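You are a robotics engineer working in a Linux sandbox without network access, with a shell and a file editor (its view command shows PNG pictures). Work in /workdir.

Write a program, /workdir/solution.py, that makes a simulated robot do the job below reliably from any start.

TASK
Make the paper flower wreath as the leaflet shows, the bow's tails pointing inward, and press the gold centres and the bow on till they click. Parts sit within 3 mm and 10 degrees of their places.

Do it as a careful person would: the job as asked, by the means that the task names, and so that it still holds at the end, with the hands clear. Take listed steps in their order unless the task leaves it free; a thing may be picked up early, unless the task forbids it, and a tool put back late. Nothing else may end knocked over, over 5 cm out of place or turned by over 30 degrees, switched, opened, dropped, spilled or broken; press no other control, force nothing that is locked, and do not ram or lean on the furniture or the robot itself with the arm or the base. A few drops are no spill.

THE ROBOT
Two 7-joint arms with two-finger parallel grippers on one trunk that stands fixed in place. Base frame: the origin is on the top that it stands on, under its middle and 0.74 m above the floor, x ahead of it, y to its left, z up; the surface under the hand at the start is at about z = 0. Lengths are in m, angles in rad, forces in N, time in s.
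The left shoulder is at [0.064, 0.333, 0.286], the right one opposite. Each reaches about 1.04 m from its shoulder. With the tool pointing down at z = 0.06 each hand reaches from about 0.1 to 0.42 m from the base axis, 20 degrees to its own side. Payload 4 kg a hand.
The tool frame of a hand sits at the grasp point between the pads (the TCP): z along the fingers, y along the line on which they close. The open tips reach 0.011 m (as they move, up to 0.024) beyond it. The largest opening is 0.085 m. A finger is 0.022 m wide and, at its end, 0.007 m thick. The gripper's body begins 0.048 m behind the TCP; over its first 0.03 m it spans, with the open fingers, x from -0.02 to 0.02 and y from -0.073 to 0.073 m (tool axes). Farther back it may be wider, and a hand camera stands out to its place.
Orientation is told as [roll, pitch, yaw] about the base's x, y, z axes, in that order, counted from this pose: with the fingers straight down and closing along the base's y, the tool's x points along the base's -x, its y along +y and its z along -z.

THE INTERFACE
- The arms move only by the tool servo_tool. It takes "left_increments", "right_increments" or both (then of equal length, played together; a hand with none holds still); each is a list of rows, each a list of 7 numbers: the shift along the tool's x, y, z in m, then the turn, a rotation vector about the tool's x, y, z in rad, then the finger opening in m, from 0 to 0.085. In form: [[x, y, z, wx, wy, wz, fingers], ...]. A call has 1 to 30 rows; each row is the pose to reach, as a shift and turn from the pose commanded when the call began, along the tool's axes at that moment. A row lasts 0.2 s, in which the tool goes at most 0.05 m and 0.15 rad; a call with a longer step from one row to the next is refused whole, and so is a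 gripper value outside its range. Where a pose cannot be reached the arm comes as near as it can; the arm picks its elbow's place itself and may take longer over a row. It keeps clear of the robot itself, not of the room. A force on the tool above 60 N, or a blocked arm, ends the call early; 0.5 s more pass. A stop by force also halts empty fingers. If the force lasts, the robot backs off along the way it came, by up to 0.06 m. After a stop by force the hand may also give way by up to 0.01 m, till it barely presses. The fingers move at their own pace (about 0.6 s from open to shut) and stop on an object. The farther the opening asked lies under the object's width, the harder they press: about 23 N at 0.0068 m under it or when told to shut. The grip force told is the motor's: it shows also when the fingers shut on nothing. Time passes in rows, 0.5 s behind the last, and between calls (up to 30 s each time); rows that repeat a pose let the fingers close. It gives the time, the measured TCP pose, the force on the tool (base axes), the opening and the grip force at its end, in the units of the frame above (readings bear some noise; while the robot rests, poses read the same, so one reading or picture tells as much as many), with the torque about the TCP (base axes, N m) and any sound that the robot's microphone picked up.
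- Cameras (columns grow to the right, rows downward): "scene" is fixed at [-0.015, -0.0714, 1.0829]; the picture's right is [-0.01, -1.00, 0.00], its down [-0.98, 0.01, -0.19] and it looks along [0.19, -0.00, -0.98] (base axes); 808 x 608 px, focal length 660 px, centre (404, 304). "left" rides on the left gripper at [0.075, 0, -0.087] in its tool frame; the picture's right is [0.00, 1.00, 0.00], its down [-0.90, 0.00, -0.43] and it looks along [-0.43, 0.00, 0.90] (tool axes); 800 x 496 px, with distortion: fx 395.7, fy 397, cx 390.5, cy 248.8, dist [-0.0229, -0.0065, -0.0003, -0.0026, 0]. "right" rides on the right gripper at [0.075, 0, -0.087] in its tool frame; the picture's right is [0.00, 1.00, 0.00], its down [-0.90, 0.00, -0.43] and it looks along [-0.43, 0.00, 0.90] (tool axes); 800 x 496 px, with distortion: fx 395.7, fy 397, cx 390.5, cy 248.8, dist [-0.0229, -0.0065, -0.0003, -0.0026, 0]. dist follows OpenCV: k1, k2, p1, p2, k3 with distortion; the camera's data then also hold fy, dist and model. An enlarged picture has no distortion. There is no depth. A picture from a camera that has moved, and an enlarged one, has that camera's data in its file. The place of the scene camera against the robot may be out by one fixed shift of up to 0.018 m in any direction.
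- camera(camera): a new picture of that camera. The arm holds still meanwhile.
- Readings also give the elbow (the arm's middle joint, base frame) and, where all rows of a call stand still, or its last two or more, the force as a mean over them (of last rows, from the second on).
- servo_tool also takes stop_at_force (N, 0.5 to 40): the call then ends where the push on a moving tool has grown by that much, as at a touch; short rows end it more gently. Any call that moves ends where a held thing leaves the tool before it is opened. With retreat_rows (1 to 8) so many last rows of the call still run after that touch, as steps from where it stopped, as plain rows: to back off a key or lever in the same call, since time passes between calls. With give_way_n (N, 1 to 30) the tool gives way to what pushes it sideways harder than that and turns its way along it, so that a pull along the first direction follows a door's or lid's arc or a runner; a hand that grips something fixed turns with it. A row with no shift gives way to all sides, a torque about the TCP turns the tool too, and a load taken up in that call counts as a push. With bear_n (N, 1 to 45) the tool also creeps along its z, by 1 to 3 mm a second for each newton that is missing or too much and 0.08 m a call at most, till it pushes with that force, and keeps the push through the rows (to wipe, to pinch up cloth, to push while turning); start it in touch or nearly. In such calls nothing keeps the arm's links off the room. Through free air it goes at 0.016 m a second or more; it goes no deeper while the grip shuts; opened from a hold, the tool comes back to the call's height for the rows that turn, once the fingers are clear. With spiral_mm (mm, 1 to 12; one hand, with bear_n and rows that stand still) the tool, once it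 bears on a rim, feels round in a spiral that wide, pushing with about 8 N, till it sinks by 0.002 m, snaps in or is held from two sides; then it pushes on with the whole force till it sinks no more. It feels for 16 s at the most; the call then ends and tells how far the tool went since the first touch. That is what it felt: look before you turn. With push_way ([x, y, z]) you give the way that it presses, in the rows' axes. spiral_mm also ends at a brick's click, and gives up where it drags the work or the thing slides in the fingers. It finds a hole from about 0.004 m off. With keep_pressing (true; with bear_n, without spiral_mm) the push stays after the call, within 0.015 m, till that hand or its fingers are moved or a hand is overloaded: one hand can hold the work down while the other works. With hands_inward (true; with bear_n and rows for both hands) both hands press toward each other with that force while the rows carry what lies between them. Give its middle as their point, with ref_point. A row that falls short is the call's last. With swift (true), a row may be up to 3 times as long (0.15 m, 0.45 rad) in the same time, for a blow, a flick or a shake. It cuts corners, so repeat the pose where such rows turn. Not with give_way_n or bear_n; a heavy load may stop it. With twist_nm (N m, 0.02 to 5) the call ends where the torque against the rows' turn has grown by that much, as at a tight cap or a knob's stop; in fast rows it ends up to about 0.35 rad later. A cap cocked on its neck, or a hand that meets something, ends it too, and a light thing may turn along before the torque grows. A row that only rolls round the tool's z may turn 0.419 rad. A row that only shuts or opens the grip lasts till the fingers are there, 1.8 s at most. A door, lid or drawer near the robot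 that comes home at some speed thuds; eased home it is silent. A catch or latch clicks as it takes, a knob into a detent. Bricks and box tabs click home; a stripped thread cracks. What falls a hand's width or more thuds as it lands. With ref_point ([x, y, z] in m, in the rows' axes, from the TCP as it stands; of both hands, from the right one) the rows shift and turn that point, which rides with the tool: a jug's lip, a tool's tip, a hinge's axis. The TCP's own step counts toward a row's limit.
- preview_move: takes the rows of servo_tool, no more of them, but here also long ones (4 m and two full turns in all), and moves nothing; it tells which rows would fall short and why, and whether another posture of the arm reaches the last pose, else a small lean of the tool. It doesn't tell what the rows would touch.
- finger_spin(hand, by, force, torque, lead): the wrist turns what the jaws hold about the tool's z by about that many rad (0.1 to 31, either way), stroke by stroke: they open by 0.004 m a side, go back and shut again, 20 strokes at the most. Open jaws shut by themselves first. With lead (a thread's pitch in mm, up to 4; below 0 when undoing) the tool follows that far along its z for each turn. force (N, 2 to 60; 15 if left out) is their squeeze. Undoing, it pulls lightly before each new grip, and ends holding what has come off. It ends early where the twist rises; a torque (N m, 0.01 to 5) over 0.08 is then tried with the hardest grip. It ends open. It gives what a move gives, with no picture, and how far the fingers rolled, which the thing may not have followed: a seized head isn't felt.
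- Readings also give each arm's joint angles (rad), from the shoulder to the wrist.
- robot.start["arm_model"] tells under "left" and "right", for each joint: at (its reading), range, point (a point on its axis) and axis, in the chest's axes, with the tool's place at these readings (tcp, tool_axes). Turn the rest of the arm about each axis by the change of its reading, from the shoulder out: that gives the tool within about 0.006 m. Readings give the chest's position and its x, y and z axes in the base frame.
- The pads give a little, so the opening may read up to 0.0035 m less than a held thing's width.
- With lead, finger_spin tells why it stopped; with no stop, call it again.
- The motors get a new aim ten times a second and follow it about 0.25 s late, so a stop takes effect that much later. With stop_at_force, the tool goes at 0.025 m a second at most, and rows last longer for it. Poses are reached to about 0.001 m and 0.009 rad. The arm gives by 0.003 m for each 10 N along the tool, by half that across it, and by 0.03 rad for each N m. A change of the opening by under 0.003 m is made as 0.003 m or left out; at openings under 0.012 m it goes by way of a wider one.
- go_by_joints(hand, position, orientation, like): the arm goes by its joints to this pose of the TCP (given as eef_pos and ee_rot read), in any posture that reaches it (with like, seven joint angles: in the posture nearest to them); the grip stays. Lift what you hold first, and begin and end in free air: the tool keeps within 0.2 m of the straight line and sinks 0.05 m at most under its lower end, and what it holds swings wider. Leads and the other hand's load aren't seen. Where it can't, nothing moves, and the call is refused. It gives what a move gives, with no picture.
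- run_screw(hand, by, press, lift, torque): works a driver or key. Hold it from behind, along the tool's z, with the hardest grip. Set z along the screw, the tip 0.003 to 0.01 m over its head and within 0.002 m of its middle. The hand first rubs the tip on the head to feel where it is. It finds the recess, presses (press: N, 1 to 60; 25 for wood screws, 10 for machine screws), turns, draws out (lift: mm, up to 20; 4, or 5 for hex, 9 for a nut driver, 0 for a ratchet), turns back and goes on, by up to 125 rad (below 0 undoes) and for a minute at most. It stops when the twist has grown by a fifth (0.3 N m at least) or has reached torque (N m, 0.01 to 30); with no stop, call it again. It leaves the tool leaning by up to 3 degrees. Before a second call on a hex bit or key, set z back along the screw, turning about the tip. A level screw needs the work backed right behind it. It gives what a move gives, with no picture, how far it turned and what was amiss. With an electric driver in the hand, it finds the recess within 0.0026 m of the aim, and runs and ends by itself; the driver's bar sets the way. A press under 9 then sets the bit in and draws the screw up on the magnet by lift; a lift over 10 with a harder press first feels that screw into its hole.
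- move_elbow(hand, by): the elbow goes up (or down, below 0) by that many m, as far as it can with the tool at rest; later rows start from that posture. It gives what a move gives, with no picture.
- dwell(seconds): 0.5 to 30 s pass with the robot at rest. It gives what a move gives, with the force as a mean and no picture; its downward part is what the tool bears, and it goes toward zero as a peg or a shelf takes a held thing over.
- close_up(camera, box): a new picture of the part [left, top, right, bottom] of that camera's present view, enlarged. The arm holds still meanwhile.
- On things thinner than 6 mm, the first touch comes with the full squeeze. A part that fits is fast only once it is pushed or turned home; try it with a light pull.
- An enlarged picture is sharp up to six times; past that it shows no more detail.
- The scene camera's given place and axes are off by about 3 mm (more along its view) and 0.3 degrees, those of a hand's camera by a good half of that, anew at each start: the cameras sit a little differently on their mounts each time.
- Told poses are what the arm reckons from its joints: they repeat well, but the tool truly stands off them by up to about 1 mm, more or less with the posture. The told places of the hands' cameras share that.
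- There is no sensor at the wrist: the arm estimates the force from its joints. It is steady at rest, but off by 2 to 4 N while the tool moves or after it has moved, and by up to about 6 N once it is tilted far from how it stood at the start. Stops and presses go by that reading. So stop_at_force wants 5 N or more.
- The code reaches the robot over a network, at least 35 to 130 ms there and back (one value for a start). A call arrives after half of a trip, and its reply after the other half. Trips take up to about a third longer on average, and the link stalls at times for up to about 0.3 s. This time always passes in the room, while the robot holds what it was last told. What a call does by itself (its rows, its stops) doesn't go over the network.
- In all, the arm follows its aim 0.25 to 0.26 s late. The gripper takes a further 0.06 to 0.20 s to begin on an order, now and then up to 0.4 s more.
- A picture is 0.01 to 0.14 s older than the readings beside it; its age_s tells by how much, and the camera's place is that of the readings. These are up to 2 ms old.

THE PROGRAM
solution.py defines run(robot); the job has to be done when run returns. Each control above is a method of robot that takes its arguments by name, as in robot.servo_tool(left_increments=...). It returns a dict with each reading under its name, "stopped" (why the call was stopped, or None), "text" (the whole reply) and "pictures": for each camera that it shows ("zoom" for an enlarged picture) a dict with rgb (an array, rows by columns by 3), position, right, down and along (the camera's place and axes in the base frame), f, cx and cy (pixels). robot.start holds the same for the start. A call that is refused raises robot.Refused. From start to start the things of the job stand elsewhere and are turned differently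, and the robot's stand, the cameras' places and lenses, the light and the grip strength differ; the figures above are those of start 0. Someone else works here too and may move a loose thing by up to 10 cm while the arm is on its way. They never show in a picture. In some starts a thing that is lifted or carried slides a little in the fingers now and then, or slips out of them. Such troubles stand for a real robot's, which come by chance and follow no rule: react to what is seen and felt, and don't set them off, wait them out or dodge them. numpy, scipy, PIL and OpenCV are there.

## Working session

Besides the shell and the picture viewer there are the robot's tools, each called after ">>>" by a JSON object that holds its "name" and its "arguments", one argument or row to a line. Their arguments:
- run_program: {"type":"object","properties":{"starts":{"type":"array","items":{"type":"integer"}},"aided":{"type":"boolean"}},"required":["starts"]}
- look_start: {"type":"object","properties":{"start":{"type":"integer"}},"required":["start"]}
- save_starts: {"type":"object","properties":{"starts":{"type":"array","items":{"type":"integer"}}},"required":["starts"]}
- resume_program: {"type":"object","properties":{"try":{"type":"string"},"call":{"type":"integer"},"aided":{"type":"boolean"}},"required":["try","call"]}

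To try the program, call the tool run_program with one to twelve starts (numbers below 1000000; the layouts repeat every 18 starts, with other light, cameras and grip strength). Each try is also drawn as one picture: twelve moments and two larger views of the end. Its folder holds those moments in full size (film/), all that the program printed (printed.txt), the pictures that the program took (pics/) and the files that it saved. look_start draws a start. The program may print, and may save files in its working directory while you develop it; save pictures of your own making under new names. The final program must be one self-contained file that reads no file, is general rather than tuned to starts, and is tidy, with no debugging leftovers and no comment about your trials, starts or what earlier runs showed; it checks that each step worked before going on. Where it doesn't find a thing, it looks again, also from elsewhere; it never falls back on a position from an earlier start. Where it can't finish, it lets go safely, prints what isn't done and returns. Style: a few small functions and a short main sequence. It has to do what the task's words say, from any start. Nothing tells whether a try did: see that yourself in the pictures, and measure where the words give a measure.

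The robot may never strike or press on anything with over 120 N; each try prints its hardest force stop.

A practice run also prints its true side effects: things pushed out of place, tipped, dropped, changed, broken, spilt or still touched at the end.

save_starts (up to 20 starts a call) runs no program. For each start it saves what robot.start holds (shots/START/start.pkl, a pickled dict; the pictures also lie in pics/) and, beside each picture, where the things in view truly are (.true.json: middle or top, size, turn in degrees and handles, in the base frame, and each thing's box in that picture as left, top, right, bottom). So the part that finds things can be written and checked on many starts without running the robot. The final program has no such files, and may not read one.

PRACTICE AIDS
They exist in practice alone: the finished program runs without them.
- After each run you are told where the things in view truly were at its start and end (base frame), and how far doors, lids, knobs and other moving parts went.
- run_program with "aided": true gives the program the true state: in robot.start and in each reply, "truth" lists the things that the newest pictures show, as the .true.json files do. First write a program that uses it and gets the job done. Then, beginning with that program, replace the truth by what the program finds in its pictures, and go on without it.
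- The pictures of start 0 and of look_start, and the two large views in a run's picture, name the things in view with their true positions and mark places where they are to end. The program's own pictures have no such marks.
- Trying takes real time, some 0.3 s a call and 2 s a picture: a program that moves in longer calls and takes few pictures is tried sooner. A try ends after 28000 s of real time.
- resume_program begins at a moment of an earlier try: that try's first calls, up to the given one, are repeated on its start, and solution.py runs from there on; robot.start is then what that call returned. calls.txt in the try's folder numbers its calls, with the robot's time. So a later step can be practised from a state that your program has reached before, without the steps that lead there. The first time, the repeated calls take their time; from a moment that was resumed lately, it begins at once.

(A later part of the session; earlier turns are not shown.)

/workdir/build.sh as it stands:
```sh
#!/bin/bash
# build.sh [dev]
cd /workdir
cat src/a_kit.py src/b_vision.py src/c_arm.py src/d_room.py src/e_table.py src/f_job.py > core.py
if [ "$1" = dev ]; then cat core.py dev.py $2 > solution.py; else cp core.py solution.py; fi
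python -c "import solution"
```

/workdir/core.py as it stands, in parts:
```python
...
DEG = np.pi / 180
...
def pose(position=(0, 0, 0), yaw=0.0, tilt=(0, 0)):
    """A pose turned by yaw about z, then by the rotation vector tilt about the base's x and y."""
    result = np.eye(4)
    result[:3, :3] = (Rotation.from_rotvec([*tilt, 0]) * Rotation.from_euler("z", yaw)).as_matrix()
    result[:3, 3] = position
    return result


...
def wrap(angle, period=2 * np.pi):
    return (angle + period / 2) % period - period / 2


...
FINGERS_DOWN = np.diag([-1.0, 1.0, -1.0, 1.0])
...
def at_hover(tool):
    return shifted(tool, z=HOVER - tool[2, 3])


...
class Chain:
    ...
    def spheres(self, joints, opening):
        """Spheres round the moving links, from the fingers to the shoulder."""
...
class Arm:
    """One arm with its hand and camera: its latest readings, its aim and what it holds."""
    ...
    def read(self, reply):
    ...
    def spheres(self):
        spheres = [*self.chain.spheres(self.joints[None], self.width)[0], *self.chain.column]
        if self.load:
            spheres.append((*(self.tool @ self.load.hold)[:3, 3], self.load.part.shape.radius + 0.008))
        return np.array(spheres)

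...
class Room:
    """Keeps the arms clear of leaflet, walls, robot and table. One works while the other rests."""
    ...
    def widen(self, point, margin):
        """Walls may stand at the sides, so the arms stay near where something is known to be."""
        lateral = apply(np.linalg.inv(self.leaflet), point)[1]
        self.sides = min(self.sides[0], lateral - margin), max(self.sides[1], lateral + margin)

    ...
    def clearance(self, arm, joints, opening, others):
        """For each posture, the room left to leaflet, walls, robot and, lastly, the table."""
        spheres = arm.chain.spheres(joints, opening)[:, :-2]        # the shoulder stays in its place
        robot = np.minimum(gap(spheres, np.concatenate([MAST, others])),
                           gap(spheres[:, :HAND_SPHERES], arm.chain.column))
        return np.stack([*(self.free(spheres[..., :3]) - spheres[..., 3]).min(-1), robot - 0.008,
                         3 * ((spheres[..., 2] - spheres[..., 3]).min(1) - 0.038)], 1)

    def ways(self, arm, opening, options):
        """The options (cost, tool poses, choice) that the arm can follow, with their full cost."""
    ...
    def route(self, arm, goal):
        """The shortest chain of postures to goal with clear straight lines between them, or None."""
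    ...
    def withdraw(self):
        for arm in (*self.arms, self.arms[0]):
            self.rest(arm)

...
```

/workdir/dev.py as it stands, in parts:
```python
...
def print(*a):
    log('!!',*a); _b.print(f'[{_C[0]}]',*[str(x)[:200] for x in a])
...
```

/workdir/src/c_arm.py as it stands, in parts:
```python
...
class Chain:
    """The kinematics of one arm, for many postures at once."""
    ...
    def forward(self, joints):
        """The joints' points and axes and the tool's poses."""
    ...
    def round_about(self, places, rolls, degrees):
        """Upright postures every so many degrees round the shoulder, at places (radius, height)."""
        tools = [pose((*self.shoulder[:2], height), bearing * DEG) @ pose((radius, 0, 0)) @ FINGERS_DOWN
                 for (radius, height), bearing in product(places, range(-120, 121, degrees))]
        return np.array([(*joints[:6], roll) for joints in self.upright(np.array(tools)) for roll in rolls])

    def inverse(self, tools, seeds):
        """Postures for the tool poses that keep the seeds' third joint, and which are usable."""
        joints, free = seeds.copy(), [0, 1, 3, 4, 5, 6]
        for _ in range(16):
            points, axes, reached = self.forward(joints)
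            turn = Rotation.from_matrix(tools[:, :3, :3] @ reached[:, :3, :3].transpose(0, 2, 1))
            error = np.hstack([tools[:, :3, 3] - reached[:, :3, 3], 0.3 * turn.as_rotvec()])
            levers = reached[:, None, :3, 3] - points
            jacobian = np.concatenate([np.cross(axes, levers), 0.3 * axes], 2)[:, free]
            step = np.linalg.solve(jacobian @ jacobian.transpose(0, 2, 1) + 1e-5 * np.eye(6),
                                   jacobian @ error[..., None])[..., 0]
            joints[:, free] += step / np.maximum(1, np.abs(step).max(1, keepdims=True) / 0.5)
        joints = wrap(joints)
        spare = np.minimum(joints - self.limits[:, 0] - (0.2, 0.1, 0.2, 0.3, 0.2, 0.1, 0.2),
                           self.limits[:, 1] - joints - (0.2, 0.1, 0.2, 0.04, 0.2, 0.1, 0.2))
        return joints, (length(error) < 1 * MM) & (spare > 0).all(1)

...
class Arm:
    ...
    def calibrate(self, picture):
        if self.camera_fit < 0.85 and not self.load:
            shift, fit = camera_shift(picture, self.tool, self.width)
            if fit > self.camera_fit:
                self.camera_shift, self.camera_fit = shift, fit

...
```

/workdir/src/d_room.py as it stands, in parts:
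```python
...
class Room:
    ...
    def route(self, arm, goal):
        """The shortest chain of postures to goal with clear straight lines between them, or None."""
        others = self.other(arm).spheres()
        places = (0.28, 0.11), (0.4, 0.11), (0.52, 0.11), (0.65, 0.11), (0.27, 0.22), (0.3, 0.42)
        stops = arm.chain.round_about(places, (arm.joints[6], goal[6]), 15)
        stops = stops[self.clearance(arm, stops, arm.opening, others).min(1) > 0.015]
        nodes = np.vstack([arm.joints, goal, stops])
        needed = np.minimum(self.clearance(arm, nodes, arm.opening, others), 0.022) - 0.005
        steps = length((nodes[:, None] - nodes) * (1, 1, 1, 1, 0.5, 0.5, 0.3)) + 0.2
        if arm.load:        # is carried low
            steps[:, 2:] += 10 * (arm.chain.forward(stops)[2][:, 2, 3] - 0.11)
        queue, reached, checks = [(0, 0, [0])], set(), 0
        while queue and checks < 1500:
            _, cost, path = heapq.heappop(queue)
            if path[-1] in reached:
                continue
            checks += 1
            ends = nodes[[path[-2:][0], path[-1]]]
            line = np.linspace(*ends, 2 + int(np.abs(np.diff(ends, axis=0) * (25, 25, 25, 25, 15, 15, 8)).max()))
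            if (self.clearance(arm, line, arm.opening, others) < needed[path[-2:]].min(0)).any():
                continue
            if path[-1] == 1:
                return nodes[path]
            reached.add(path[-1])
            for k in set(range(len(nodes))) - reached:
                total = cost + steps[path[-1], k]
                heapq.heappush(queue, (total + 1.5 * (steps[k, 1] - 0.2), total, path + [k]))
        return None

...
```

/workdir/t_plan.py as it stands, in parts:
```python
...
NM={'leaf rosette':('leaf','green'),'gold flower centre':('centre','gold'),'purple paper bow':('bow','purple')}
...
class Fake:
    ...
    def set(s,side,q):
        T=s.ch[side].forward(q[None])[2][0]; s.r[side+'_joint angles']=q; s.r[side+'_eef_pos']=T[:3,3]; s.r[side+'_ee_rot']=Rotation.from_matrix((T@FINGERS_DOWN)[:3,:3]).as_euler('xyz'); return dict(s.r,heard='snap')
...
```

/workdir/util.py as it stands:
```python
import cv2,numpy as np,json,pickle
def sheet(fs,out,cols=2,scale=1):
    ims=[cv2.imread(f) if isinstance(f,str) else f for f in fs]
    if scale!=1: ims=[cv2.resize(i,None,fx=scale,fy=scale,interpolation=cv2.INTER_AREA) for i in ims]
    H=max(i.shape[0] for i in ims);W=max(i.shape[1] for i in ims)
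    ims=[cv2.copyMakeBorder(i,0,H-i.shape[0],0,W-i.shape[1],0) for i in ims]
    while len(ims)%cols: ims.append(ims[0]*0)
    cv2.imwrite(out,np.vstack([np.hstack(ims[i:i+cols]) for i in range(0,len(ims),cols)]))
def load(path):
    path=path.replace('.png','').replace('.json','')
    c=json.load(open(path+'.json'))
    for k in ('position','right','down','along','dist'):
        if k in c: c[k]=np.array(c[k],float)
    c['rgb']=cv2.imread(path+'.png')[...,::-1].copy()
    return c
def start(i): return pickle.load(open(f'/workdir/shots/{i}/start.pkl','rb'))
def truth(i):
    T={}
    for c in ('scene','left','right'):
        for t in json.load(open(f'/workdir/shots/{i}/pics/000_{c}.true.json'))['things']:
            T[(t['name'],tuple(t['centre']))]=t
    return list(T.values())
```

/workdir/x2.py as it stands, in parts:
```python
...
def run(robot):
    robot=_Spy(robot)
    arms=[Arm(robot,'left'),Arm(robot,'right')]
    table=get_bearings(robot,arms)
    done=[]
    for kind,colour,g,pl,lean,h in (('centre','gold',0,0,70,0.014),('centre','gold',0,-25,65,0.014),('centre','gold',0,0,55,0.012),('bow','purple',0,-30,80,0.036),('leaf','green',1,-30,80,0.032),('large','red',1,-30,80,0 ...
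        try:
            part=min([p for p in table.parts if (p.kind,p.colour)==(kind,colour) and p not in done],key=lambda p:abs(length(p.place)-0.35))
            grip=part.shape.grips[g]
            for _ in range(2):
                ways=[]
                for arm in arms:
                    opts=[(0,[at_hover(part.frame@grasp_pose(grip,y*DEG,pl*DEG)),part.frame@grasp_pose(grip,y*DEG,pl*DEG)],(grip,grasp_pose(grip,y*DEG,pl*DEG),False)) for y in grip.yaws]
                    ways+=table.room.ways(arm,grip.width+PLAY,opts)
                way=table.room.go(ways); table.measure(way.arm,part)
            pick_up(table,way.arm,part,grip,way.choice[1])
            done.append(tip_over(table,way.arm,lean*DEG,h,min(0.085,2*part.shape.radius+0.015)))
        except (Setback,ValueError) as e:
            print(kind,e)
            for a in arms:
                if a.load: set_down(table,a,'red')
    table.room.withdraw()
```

View /workdir/v/a.png

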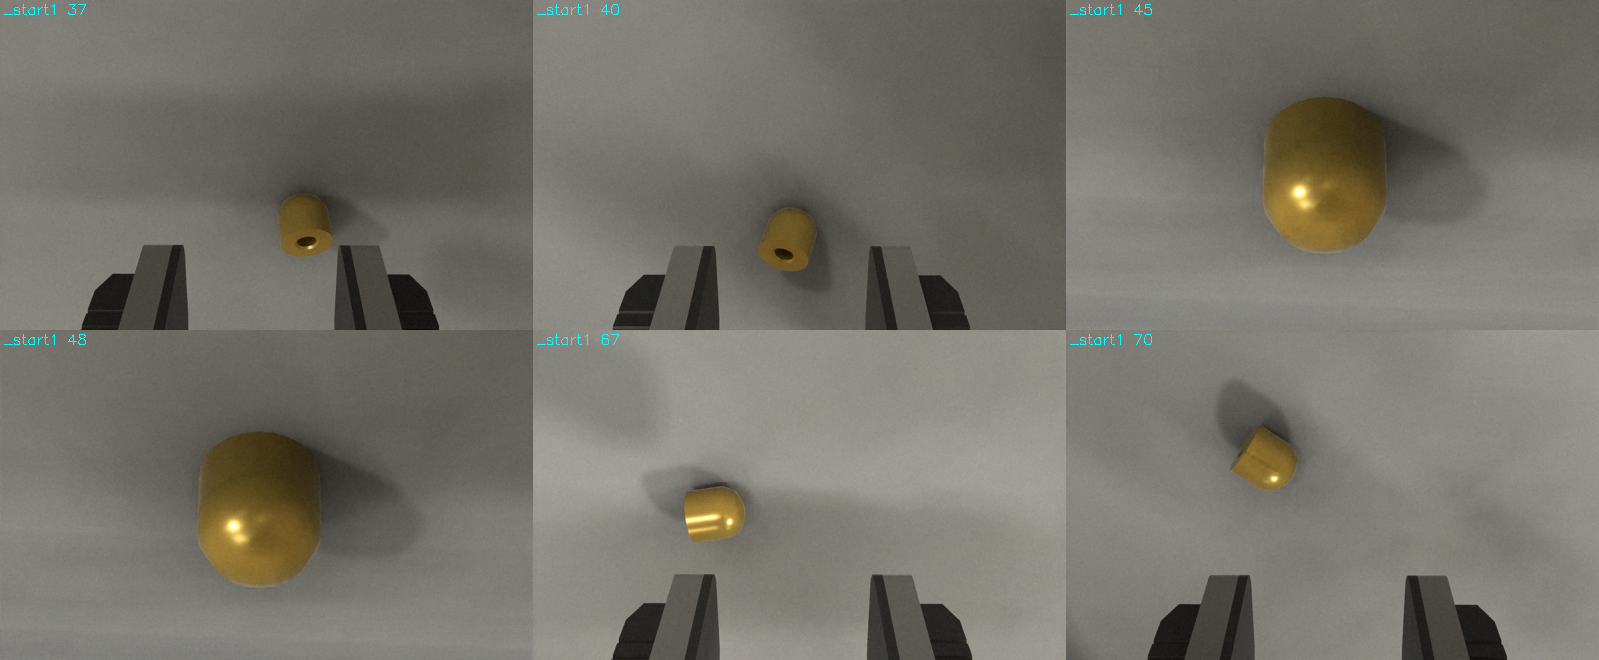

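```bash
cd /workdir && cat > t_rt.py <<'EOF'
from t_plan import *
rb=Fake(1); T=truth(1); arms=[Arm(rb,'left'),Arm(rb,'right')]
room=Room(arms,pose((0.483,-0.124,0),-3*DEG))
for t in T:
    if t['name'] in NM: room.widen(np.array(t['centre']),0.1)
room.withdraw(); a=arms[1]; print(room.sides,[room.rests[x] for x in arms])
a.read(rb.set('right',np.array([-0.2,0.68,0,1.91,0.34,1.01,0.35]))); a.opening=0.006
opts=[]
for x,y,yaw in product(np.arange(0.2,0.5,0.06),np.arange(-0.5,-0.2,0.06),np.arange(0,360,30)*DEG):
    tool=pose((x,y,0.036),yaw)@pose(tilt=(0,80*DEG))@FINGERS_DOWN@pose((0,0,-0.024)); opts.append((0,[at_hover(tool),tool],(x,y,yaw/DEG)))
ws=sorted(room.ways(a,0.079,opts),key=lambda w:w.cost); print(len(ws))
for w in ws[:25]:
    t=time.time(); p=room.route(a,w.joints[0]); print(np.array(w.choice),round(w.cost,1),w.joints[0],room.clearance(a,w.joints[:1],0.079,arms[0].spheres())[0],None if p is None else len(p),round(time.time()-t,1))
EOF
python t_rt.py
```

```text
(np.float64(-0.47668272251191135), np.float64(0.5412396992878112)) [array([ 0.087, -0.032,  0.   ,  1.529,  0.   ,  1.644,  0.   ]), array([-0.524, -0.032,  0.   ,  1.529,  0.   ,  1.644,  0.   ])]
89
[  0.38  -0.44 120.  ] 0.7 [ 0.838  1.319  0.     2.409 -1.738 -1.252 -0.587] [0.079 0.136 0.127 0.032] None 0.2
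[  0.38  -0.38 120.  ] 0.7 [ 0.981  1.246  0.     2.279 -1.937 -1.241 -0.362] [0.07  0.196 0.105 0.032] None 0.2
[ 0.38 -0.5  90.  ] 0.7 [ 0.457  1.193  0.     2.058 -2.008 -1.349 -0.1  ] [0.075 0.101 0.206 0.032] None 0.3
[ 0.32 -0.5  90.  ] 0.7 [ 0.544  1.223  0.     2.214 -2.05  -1.251 -0.264] [0.121 0.098 0.149 0.032] None 0.3
[  0.32  -0.38 120.  ] 0.7 [ 1.18   1.285  0.     2.357 -2.088 -1.115 -0.436] [0.122 0.193 0.061 0.032] None 0.4
[  0.38  -0.32 120.  ] 0.7 [ 1.082  1.203  0.     2.13  -2.091 -1.298 -0.168] [0.072 0.234 0.078 0.032] None 0.3
[ 0.26 -0.5  90.  ] 0.7 [ 0.667  1.282  0.     2.351 -2.102 -1.115 -0.426] [0.169 0.095 0.094 0.032] None 0.2
[  0.44  -0.5  120.  ] 0.7 [ 0.484  1.3    0.     2.381 -1.446 -1.442 -0.544] [0.065 0.08  0.154 0.032] None 0.2
[ 0.32 -0.44 90.  ] 0.8 [ 0.696  1.2    0.     2.111 -2.237 -1.29  -0.134] [0.099 0.158 0.133 0.032] None 0.2
[ 0.26 -0.44 90.  ] 0.8 [ 0.827  1.23   0.     2.237 -2.328 -1.163 -0.238] [0.151 0.155 0.075 0.032] None 0.2
[ 0.32 -0.38 90.  ] 0.8 [ 0.817  1.189  0.     1.984 -2.384 -1.374 -0.021] [0.095 0.218 0.129 0.032] None 0.2
[ 0.2 -0.5 60. ] 0.8 [ 0.357  1.207  0.     2.154 -2.414 -1.229 -0.147] [0.089 0.072 0.075 0.032] None 0.2
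[ 0.2 -0.5 90. ] 1.0 [ 0.843  1.368  0.     2.467 -2.178 -0.923 -0.562] [0.219 0.092 0.034 0.032] None 0.2
[  0.44  -0.5  120.  ] 1.1 [ 1.009  1.442  0.6    2.397 -1.41  -0.726 -0.652] [0.065 0.08  0.154 0.032] None 0.2
[  0.44  -0.26 150.  ] 1.3 [ 1.18   1.285  0.     2.358 -1.602 -1.354 -0.509] [0.043 0.202 0.058 0.032] None 0.2
[  0.38  -0.44 120.  ] 1.3 [ 1.371  1.464  0.6    2.424 -1.887 -0.535 -0.36 ] [0.079 0.136 0.088 0.032] None 0.2
[ 0.2  -0.44 60.  ] 1.3 [ 0.061  1.352 -0.6    2.06   0.791  1.675  2.584] [0.089 0.125 0.052 0.032] 3 0.0
[ 0.2  -0.38 60.  ] 1.3 [ 0.217  1.339 -0.6    1.957  0.659  1.68   2.622] [0.092 0.134 0.044 0.032] 3 0.0
[ 0.2  -0.32 60.  ] 1.3 [ 0.354  1.335 -0.6    1.83   0.548  1.722  2.658] [0.095 0.15  0.054 0.032] 3 0.0
[ 0.2  -0.26 90.  ] 1.3 [ 0.817  1.335 -0.6    1.833  0.601  1.746  2.675] [0.206 0.239 0.064 0.032] 3 0.0
[ 0.26 -0.32 90.  ] 1.3 [ 0.603  1.337 -0.6    1.928  0.782  1.766  2.685] [0.15  0.195 0.088 0.032] 3 0.0
[ 0.2  -0.26 60.  ] 1.3 [ 0.476  1.344 -0.6    1.68   0.456  1.793  2.685] [0.098 0.168 0.088 0.032] 3 0.0
[ 0.26 -0.26 90.  ] 1.3 [ 0.706  1.338 -0.6    1.754  0.717  1.853  2.766] [0.153 0.22  0.112 0.032] 3 0.0
[ 0.32 -0.32 90.  ] 1.3 [ 0.503  1.335 -0.6    1.818  0.897  1.878  2.811] [0.098 0.174 0.143 0.032] 3 0.0
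[  0.38  -0.38 120.  ] 1.4 [ 1.482  1.379  0.6    2.295 -2.286 -0.651  0.067] [0.07  0.196 0.063 0.032] None 0.2
```

```bash
cd /workdir && python - <<'EOF'
def sub(f,a,b,n=1):
    s=open(f).read(); assert s.count(a)==n,(f,a,s.count(a)); open(f,'w').write(s.replace(a,b))
sub('src/c_arm.py',"""        joints = wrap(joints)
""","""        flipped = np.cos(joints[:, 4]) < 0      # the wrist has a second posture for each pose
        joints[flipped, 4:] = joints[flipped, 4:] * (1, -1, 1) + (np.pi, 0, np.pi)
        joints = wrap(joints)
""")
sub('src/d_room.py',"""        stops = arm.chain.round_about(places, (arm.joints[6], goal[6]), 15)
""","""        lifted = np.array([arm.joints, goal]) - (0, 0.25, 0, 0, 0, 0, 0)
        stops = np.vstack([lifted, arm.chain.round_about(places, (arm.joints[6], goal[6]), 15)])
""")
sub('src/d_room.py',"steps[:, 2:] += 10 * (arm.chain.forward(stops)[2][:, 2, 3] - 0.11)","steps[:, 2:] += 10 * np.abs(arm.chain.forward(stops)[2][:, 2, 3] - 0.11)")
sub('src/c_arm.py',"if self.camera_fit < 0.85 and not self.load:","if self.camera_fit < 0.85 and self.width > 0.04 and not self.load:")
EOF
./build.sh; python t_rt.py; python -c "
from t_plan import *
print(Chain(start(1),'left').limits, Chain(start(1),'left').axes)"
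```

```text
(np.float64(-0.47668272251191135), np.float64(0.5412396992878112)) [array([ 0.087, -0.032,  0.   ,  1.529,  0.   ,  1.644,  0.   ]), array([-0.524, -0.032,  0.   ,  1.529,  0.   ,  1.644,  0.   ])]
83
[  0.38  -0.44 120.  ] 0.7 [0.838 1.319 0.    2.409 1.404 1.252 2.555] [0.08  0.136 0.126 0.033] 3 0.0
[  0.32  -0.38 120.  ] 0.7 [1.18  1.285 0.    2.357 1.053 1.115 2.705] [0.123 0.193 0.06  0.032] 4 0.1
[ 0.26 -0.5  90.  ] 0.7 [0.667 1.282 0.    2.351 1.039 1.115 2.716] [0.169 0.095 0.093 0.032] 4 0.0
[  0.38  -0.38 120.  ] 0.7 [0.981 1.246 0.    2.279 1.205 1.241 2.78 ] [0.07  0.196 0.105 0.032] 3 0.0
[  0.44  -0.5  120.  ] 0.7 [ 0.484  1.3    0.     2.381 -1.446 -1.442 -0.544] [0.065 0.08  0.154 0.032] None 0.4
[ 0.2 -0.5 90. ] 0.9 [0.843 1.368 0.    2.467 0.964 0.923 2.58 ] [0.219 0.092 0.033 0.033] 4 0.1
[  0.44  -0.5  120.  ] 1.1 [ 1.009  1.442  0.6    2.397 -1.41  -0.726 -0.652] [0.065 0.08  0.154 0.032] None 0.3
[  0.32  -0.38 120.  ] 1.2 [ 0.661  1.467 -0.6    2.341  1.149  1.767  2.375] [0.123 0.193 0.064 0.033] 3 0.0
[ 0.26 -0.5  90.  ] 1.2 [ 0.15   1.463 -0.6    2.336  1.14   1.761  2.379] [0.085 0.095 0.094 0.033] 3 0.0
[  0.44  -0.26 150.  ] 1.2 [1.18  1.285 0.    2.358 1.539 1.354 2.632] [0.043 0.202 0.058 0.032] 3 0.0
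[ 0.26 -0.44 90.  ] 1.2 [ 0.337  1.4   -0.6    2.222  0.996  1.7    2.483] [0.116 0.143 0.074 0.033] 3 0.0
[ 0.2 -0.5 60. ] 1.3 [-0.116  1.37  -0.6    2.137  0.938  1.714  2.559] [0.086 0.072 0.075 0.032] 3 0.0
[ 0.2  -0.44 60.  ] 1.3 [ 0.061  1.352 -0.6    2.06   0.791  1.675  2.584] [0.089 0.125 0.052 0.032] 3 0.0
[ 0.26 -0.38 90.  ] 1.3 [ 0.483  1.357 -0.6    2.084  0.876  1.71   2.591] [0.147 0.169 0.07  0.032] 3 0.0
[ 0.32 -0.5  90.  ] 1.3 [ 0.06   1.39  -0.6    2.198  1.229  1.865  2.611] [0.1   0.098 0.149 0.033] 2 0.0
[ 0.2  -0.38 60.  ] 1.3 [ 0.217  1.339 -0.6    1.957  0.659  1.68   2.622] [0.092 0.134 0.044 0.032] 3 0.0
[ 0.2  -0.32 60.  ] 1.3 [ 0.354  1.335 -0.6    1.83   0.548  1.722  2.658] [0.095 0.15  0.054 0.032] 3 0.0
[ 0.32 -0.44 90.  ] 1.3 [ 0.233  1.359 -0.6    2.095  1.093  1.825  2.666] [0.1   0.134 0.132 0.032] 3 0.0
[ 0.2  -0.26 90.  ] 1.3 [ 0.817  1.335 -0.6    1.833  0.601  1.746  2.675] [0.206 0.239 0.064 0.032] 3 0.0
[ 0.26 -0.32 90.  ] 1.3 [ 0.603  1.337 -0.6    1.928  0.782  1.766  2.685] [0.15  0.195 0.088 0.032] 3 0.0
[ 0.2  -0.26 60.  ] 1.3 [ 0.476  1.344 -0.6    1.68   0.456  1.793  2.685] [0.098 0.168 0.088 0.032] 3 0.0
[  0.38  -0.32 120.  ] 1.3 [ 0.615  1.364 -0.6    2.114  1.22   1.879  2.705] [0.072 0.196 0.08  0.032] 2 0.0
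[ 0.32 -0.38 90.  ] 1.3 [ 0.378  1.339 -0.6    1.967  0.983  1.833  2.738] [0.095 0.153 0.129 0.032] 3 0.0
[ 0.26 -0.26 90.  ] 1.3 [ 0.706  1.338 -0.6    1.754  0.717  1.853  2.766] [0.153 0.22  0.112 0.032] 3 0.0
[  0.38  -0.44 120.  ] 1.3 [1.371 1.464 0.6   2.424 1.254 0.535 2.782] [0.08  0.136 0.088 0.032] 4 0.1
[[-3.054  3.054]
 [-2.199  2.199]
 [-3.054  3.054]
 [ 0.035  2.531]
 [-3.054  3.054]
 [-2.042  2.042]
 [-3.054  3.054]] [[ 0.     0.    -1.   ]
 [-0.036  0.999  0.   ]
 [ 0.34   0.012  0.94 ]
 [ 0.551  0.808 -0.21 ]
 [ 0.76  -0.59  -0.273]
 [ 0.613  0.79  -0.   ]
 [ 0.    -0.    -1.   ]]
```

```bash
cd /workdir && cat > sub.py <<'EOF'
def sub(f,a,b,n=1):
    f='/workdir/src/'+f if '/' not in f else f
    s=open(f).read(); assert s.count(a)==n,(f,a,s.count(a)); open(f,'w').write(s.replace(a,b))
EOF
python - <<'EOF'
from sub import sub
sub('c_arm.py',"""        flipped = np.cos(joints[:, 4]) < 0      # the wrist has a second posture for each pose
        joints[flipped, 4:] = joints[flipped, 4:] * (1, -1, 1) + (np.pi, 0, np.pi)
""","")
sub('c_arm.py',"""        for _ in range(16):
            points, axes, reached = self.forward(joints)
""","""        for _ in range(16):
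            flipped = np.cos(joints[:, 4]) < -0.1       # the wrist has two postures for each pose
            joints[flipped, 4:] = joints[flipped, 4:] * (1, -1, 1) + (np.pi, 0, np.pi)
            points, axes, reached = self.forward(joints)
""")
s=open('x2.py').read()
s=s.replace("(('centre','gold',0,0,70,0.014),('centre','gold',0,-25,65,0.014),('centre','gold',0,0,55,0.012),('bow'","(('bow'")
s=s.replace(",('large','red',1,-30,80,0.028),('small','blue',1,-30,80,0.024))",",('large','red',1,-30,80,0.028),('small','blue',1,-30,80,0.024),('centre','gold',0,0,70,0.014),('centre','gold',0,-25,65,0.014))")
open('x2.py','w').write(s)
EOF
./build.sh dev x2.py
```

```text
(no output)
```

>>> {"name": "run_program", "arguments": {
  "starts": [1],
  "aided": true
}}

```text
start 1: the program ran to its end; ended at 313 s after 166 calls; force stops 0; side effects: none; picture: runs/016_start1/film.png
truly, at the start (base frame, m): wreath ring middle [0.32, -0.12, 0.012], turned -90.0 degrees; leaf rosette middle [0.131, -0.085, 0.005], turned 100.0 degrees; large white flower middle [0.075, -0.217, 0.004], turned -104.0 degrees; small white flower middle [0.486, 0.204, 0.003], turned 7.0 degrees; leaf rosette middle [0.464, -0.419, 0.005], turned 165.0 degrees; large red flower middle [0.4, -0.31, 0.004], turned 144.0 degrees; small red flower middle [0.149, -0.169, 0.003], turned 157.0 degrees; leaf rosette middle [0.155, 0.157, 0.005], turned -29.0 degrees; large blue flower middle [0.3, -0.37, 0.004], turned -88.0 degrees; small blue flower middle [0.332, 0.19, 0.003], turned -18.0 degrees; gold flower centre middle [0.137, 0.012, 0.006], turned -137.0 degrees; gold flower centre middle [0.301, 0.056, 0.006], turned 156.0 degrees; gold flower centre middle [0.449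, -0.133, 0.006], turned 77.0 degrees; purple paper bow middle [0.334, -0.485, 0.006], turned 23.0 degrees; wreath leaflet middle [0.58, -0.129, 0.133], turned -93.0 degrees
truly, at the end (base frame, m): wreath ring middle [0.32, -0.12, 0.012], turned -90.0 degrees; leaf rosette middle [0.131, -0.085, 0.005], turned 100.0 degrees; large white flower middle [0.075, -0.217, 0.004], turned -104.0 degrees; small white flower middle [0.486, 0.204, 0.003], turned 7.0 degrees; leaf rosette middle [0.464, -0.419, 0.005], turned 165.0 degrees; large red flower middle [0.2, -0.439, 0.004], turned 60.0 degrees; small red flower middle [0.149, -0.169, 0.003], turned 157.0 degrees; leaf rosette middle [0.153, 0.198, 0.005], turned -30.0 degrees; large blue flower middle [0.3, -0.37, 0.004], turned -88.0 degrees; small blue flower middle [0.245, 0.269, 0.003], turned -37.0 degrees; gold flower centre middle [0.137, 0.012, 0.006], turned -137.0 degrees; gold flower centre middle [0.377, 0.147, 0.007], turned 149.0 degrees; gold flower centre middle [0.288, 0.11, 0.006], turned 42.0 degrees; purple paper bow middle [0.364, -0.488, 0.006], turned 30.0 degrees
[29] bow no arm can get there
[55] view no arm can get there
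[55] view no arm can get there
[77] view no arm can get there
[77] view no arm can get there
[100] view no arm can get there
[100] view no arm can get there
```

```bash
cd /workdir && grep "^  \(2[6-9]\|3[0-3]\|5[3-7]\|7[6-9]\|100\|101\) t\|tip ways\|REFUSED" runs/016_start1/log.txt | cut -c1-260
```

```text
tip ways 285 26
25 go_by_joints REFUSED it found no way there; nothing moved {'hand': 'right', 'position': [0.19003857382883205, -0.3759347318896677, 0.10227410757434424], 'orientation': [0.26614869790830825, 1.1564152249739963, -0.26695552731426136], 'like': [-0.081386275307
  26 t54 go r [ 379.2 -482.6  156. ] [   8.4  -17.9 -160.8] w 13.7 g 19.7 F [3.0, -0.9, -2.1] q [-0.2   0.43  0.    1.91  0.34  1.02  0.35] 
27 go_by_joints REFUSED it found no way there; nothing moved {'hand': 'right', 'position': [0.20908773907855777, -0.37476797547128365, 0.1074995349543943], 'orientation': [-0.39838078676304445, 1.168763471305819, 0.13882564520085003], 'like': [-0.1370371994394
28 go_by_joints REFUSED it found no way there; nothing moved {'hand': 'right', 'position': [0.2000000000000003, -0.3961807831471445, 0.07500000000000007], 'orientation': [-6.661338147750939e-16, 1.3962634015954638, 1.5707963267948954], 'like': [0.5338300864035
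29 go_by_joints REFUSED it found no way there; nothing moved {'hand': 'right', 'position': [0.19792680841617255, -0.33378285810310865, 0.09349412197525131], 'orientation': [0.1322297541631095, 1.1487855176949298, 0.6509772404474838], 'like': [0.743546290885507
  30 t58 go r [ 366.  -476.2   74.7] [  -0.1  -29.9 -150. ] w 13.7 g 19.8 F [2.0, 0.4, -2.1] q [-0.17  0.71 -0.01  1.85  0.38  1.04  0.41] 
  31 t60 se r [ 365.1 -476.2   43.4] [   0.   -29.9 -150.1] w 13.7 g 19.7 F [1.1, -0.7, -2.4] q [-0.16  0.77 -0.    1.87  0.4   0.96  0.38] 
  32 t62 se r [ 366.2 -476.3   29.1] [   0.   -29.9 -150.1] w 13.7 g 19.5 F [1.0, -1.1, 0.6] q [-0.16  0.8   0.    1.87  0.4   0.93  0.36] 
  33 t64 se r [ 366.4 -476.4   28. ] [   0.   -29.9 -150.1] w 22.2 g 0.1 F [1.2, -1.1, -2.4] q [-0.16  0.81  0.    1.87  0.4   0.93  0.36] 
tip ways 346 71
  53 t103 se l [149.8 203.6  36.5] [  0.1  79.2 -59.8] w 72.2 g 0.1 F [-2.2, 0.6, 3.3] q [ 1.4   1.38  0.58  1.7  -0.3   1.63 -2.62] 
  55 t105 se l [149.5 203.4  75.3] [  0.5  79.9 -59.3] w 72.2 g 0.1 F [-1.4, 0.8, 1.0] q [ 1.41  1.31  0.61  1.74 -0.25  1.67 -2.61] 
  56 t110 go l [290.3 173.3 202.7] [ -43.2   -6.1 -125.3] w 72.2 g 0.0 F [-1.9, 1.1, 1.4] q [ 0.75  0.64  0.31  1.64 -0.13  1.66 -1.3 ] 
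  57 t114 go l [358.6 303.  420.3] [  0.   0. 175.] w 72.2 g 0.0 F [-0.2, -1.4, 0.9] q [ 0.19 -0.04  0.1   1.53  0.    1.65 -0.  ] 
tip ways 227 17
  77 t152 se r [ 199.8 -439.5   75.1] [ 0.  79.8 90.1] w 63.2 g 0.0 F [1.4, -1.5, -3.2] q [ 0.89  1.31 -0.06  2.39  0.82  1.01  2.7 ] 
  78 t155 go r [ 300.4 -367.4  147.1] [-35.1  34.2  -1.5] w 63.2 g 0.0 F [1.2, -0.7, -2.4] q [ 0.29  0.63 -0.06  1.96  0.42  1.33  2.68] 
  79 t157 go r [ 349.7 -406.6  420.1] [  0.    0.1 -40.4] w 63.2 g 0.0 F [1.3, 0.6, -0.3] q [-0.2  -0.04  0.06  1.53  0.    1.65  2.7 ] 
tip ways 241 18
  100 t199 se l [251.8 260.3  75.3] [  0.5  79.7 -59.5] w 48.4 g 0.0 F [-1.5, 0.4, 1.3] q [ 1.15  1.31  0.6   1.67 -0.04  1.6  -2.56] 
  101 t200 se l [251.9 260.2  75.3] [ -0.5  80.  -60.5] w 22.2 g 0.1 F [-0.4, 0.5, 1.6] q [ 1.15  1.31  0.6   1.67 -0.04  1.6  -2.56] 
tip ways 258 22
tip ways 210 53
```

```bash
cd /workdir && for f in $(grep -l REFUSED runs/*/log.txt); do echo $f; grep -B3 REFUSED $f | grep "REFUSED\|^  [0-9]* t" | sed -E "s/([0-9]\.[0-9]{3})[0-9]+/\1/g; s/go_by_joints REFUSED it found no way there; nothing moved//" | cut -c1-230; done
```

```text
runs/010_start10/log.txt
  292 t462 go l [426.4 310.8 236.7] [   0.2   -0.4 -146.6] w 20.4 g 0.1 F [1.2, -0.9, -0.9] q [ 0.02  0.22 -0.03  1.85 -0.    1.08 -0.63] 
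  293 t464 go l [359.9 328.2 420.7] [  0.1   0.2 179.9] w 20.4 g 0.1 F [1.6, -2.2, -0.5] q [-0.04 -0.03 -0.04  1.53 -0.    1.64  0.  ] 
  294 t465 se r [ 304.7 -156.8  420.2] [   0.1   -0.1 -144.8] w 20.7 g 0.0 F [1.1, -1.2, -0.9] q [ 0.66 -0.03  0.05  1.53  0.    1.65 -0.  ] 
295  {'hand': 'right', 'position': [0.082, 0.247, 0.075], 'orientation': [-4.440e-16, -0.209, 2.443], 'like': [1.435, 0.795, 0.0, 1.477, -0.254, 0.772, -1.959]}
296  {'hand': 'right', 'position': [0.081, 0.246, 0.075], 'orientation': [-2.220e-16, -0.209, 2.094], 'like': [1.464, 0.765, 0.0, 1.543, -0.198, 0.671, -2.366]}
297  {'hand': 'right', 'position': [0.081, 0.246, 0.074], 'orientation': [-1.110e-16, -0.209, 1.745], 'like': [1.504, 0.748, 0.0, 1.580, -0.086, 0.609, -2.834]}
runs/013_start1/log.txt
  88 t173 go l [358.7 302.8 420.1] [  0.3   0.2 174.9] w 72.2 g 0.0 F [-1.4, 0.2, 0.6] q [ 0.16 -0.04  0.07  1.53 -0.    1.64  0.  ] 
89  {'hand': 'right', 'position': [0.397, -0.305, 0.075], 'orientation': [8.881e-16, -0.523, -1.151], 'like': [0.539, 0.561, 0.0, 2.265, 0.990, 0.635, 0.544]}
runs/016_start1/log.txt
  23 t48 se r [ 338.2 -473.9   29.2] [   0.1  -30.  -157.3] w 13.7 g 20.2 F [0.4, -1.1, -0.6] q [-0.19  0.78  0.01  1.92  0.35  0.91  0.31] 
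  24 t50 se r [ 337.8 -473.7   75.1] [   0.1  -30.  -157.3] w 13.7 g 19.7 F [1.0, -0.9, -2.5] q [-0.2   0.68  0.    1.91  0.34  1.02  0.35] 
25  {'hand': 'right', 'position': [0.190, -0.375, 0.102], 'orientation': [0.266, 1.156, -0.266], 'like': [-0.081, 1.048, 0.600, 1.953, -0.312, 1.509, -2.571]}
  26 t54 go r [ 379.2 -482.6  156. ] [   8.4  -17.9 -160.8] w 13.7 g 19.7 F [3.0, -0.9, -2.1] q [-0.2   0.43  0.    1.91  0.34  1.02  0.35] 
27  {'hand': 'right', 'position': [0.209, -0.374, 0.107], 'orientation': [-0.398, 1.168, 0.138], 'like': [-0.137, 1.089, -0.600, 1.963, 0.516, 1.588, 2.579]}
28  {'hand': 'right', 'position': [0.200, -0.396, 0.075], 'orientation': [-6.661e-16, 1.396, 1.570], 'like': [0.533, 1.427, -0.600, 2.275, 0.858, 1.535, 2.375]}
29  {'hand': 'right', 'position': [0.197, -0.333, 0.093], 'orientation': [0.132, 1.148, 0.650], 'like': [0.743, 1.050, 0.600, 1.995, -0.130, 1.345, -2.548]}
```

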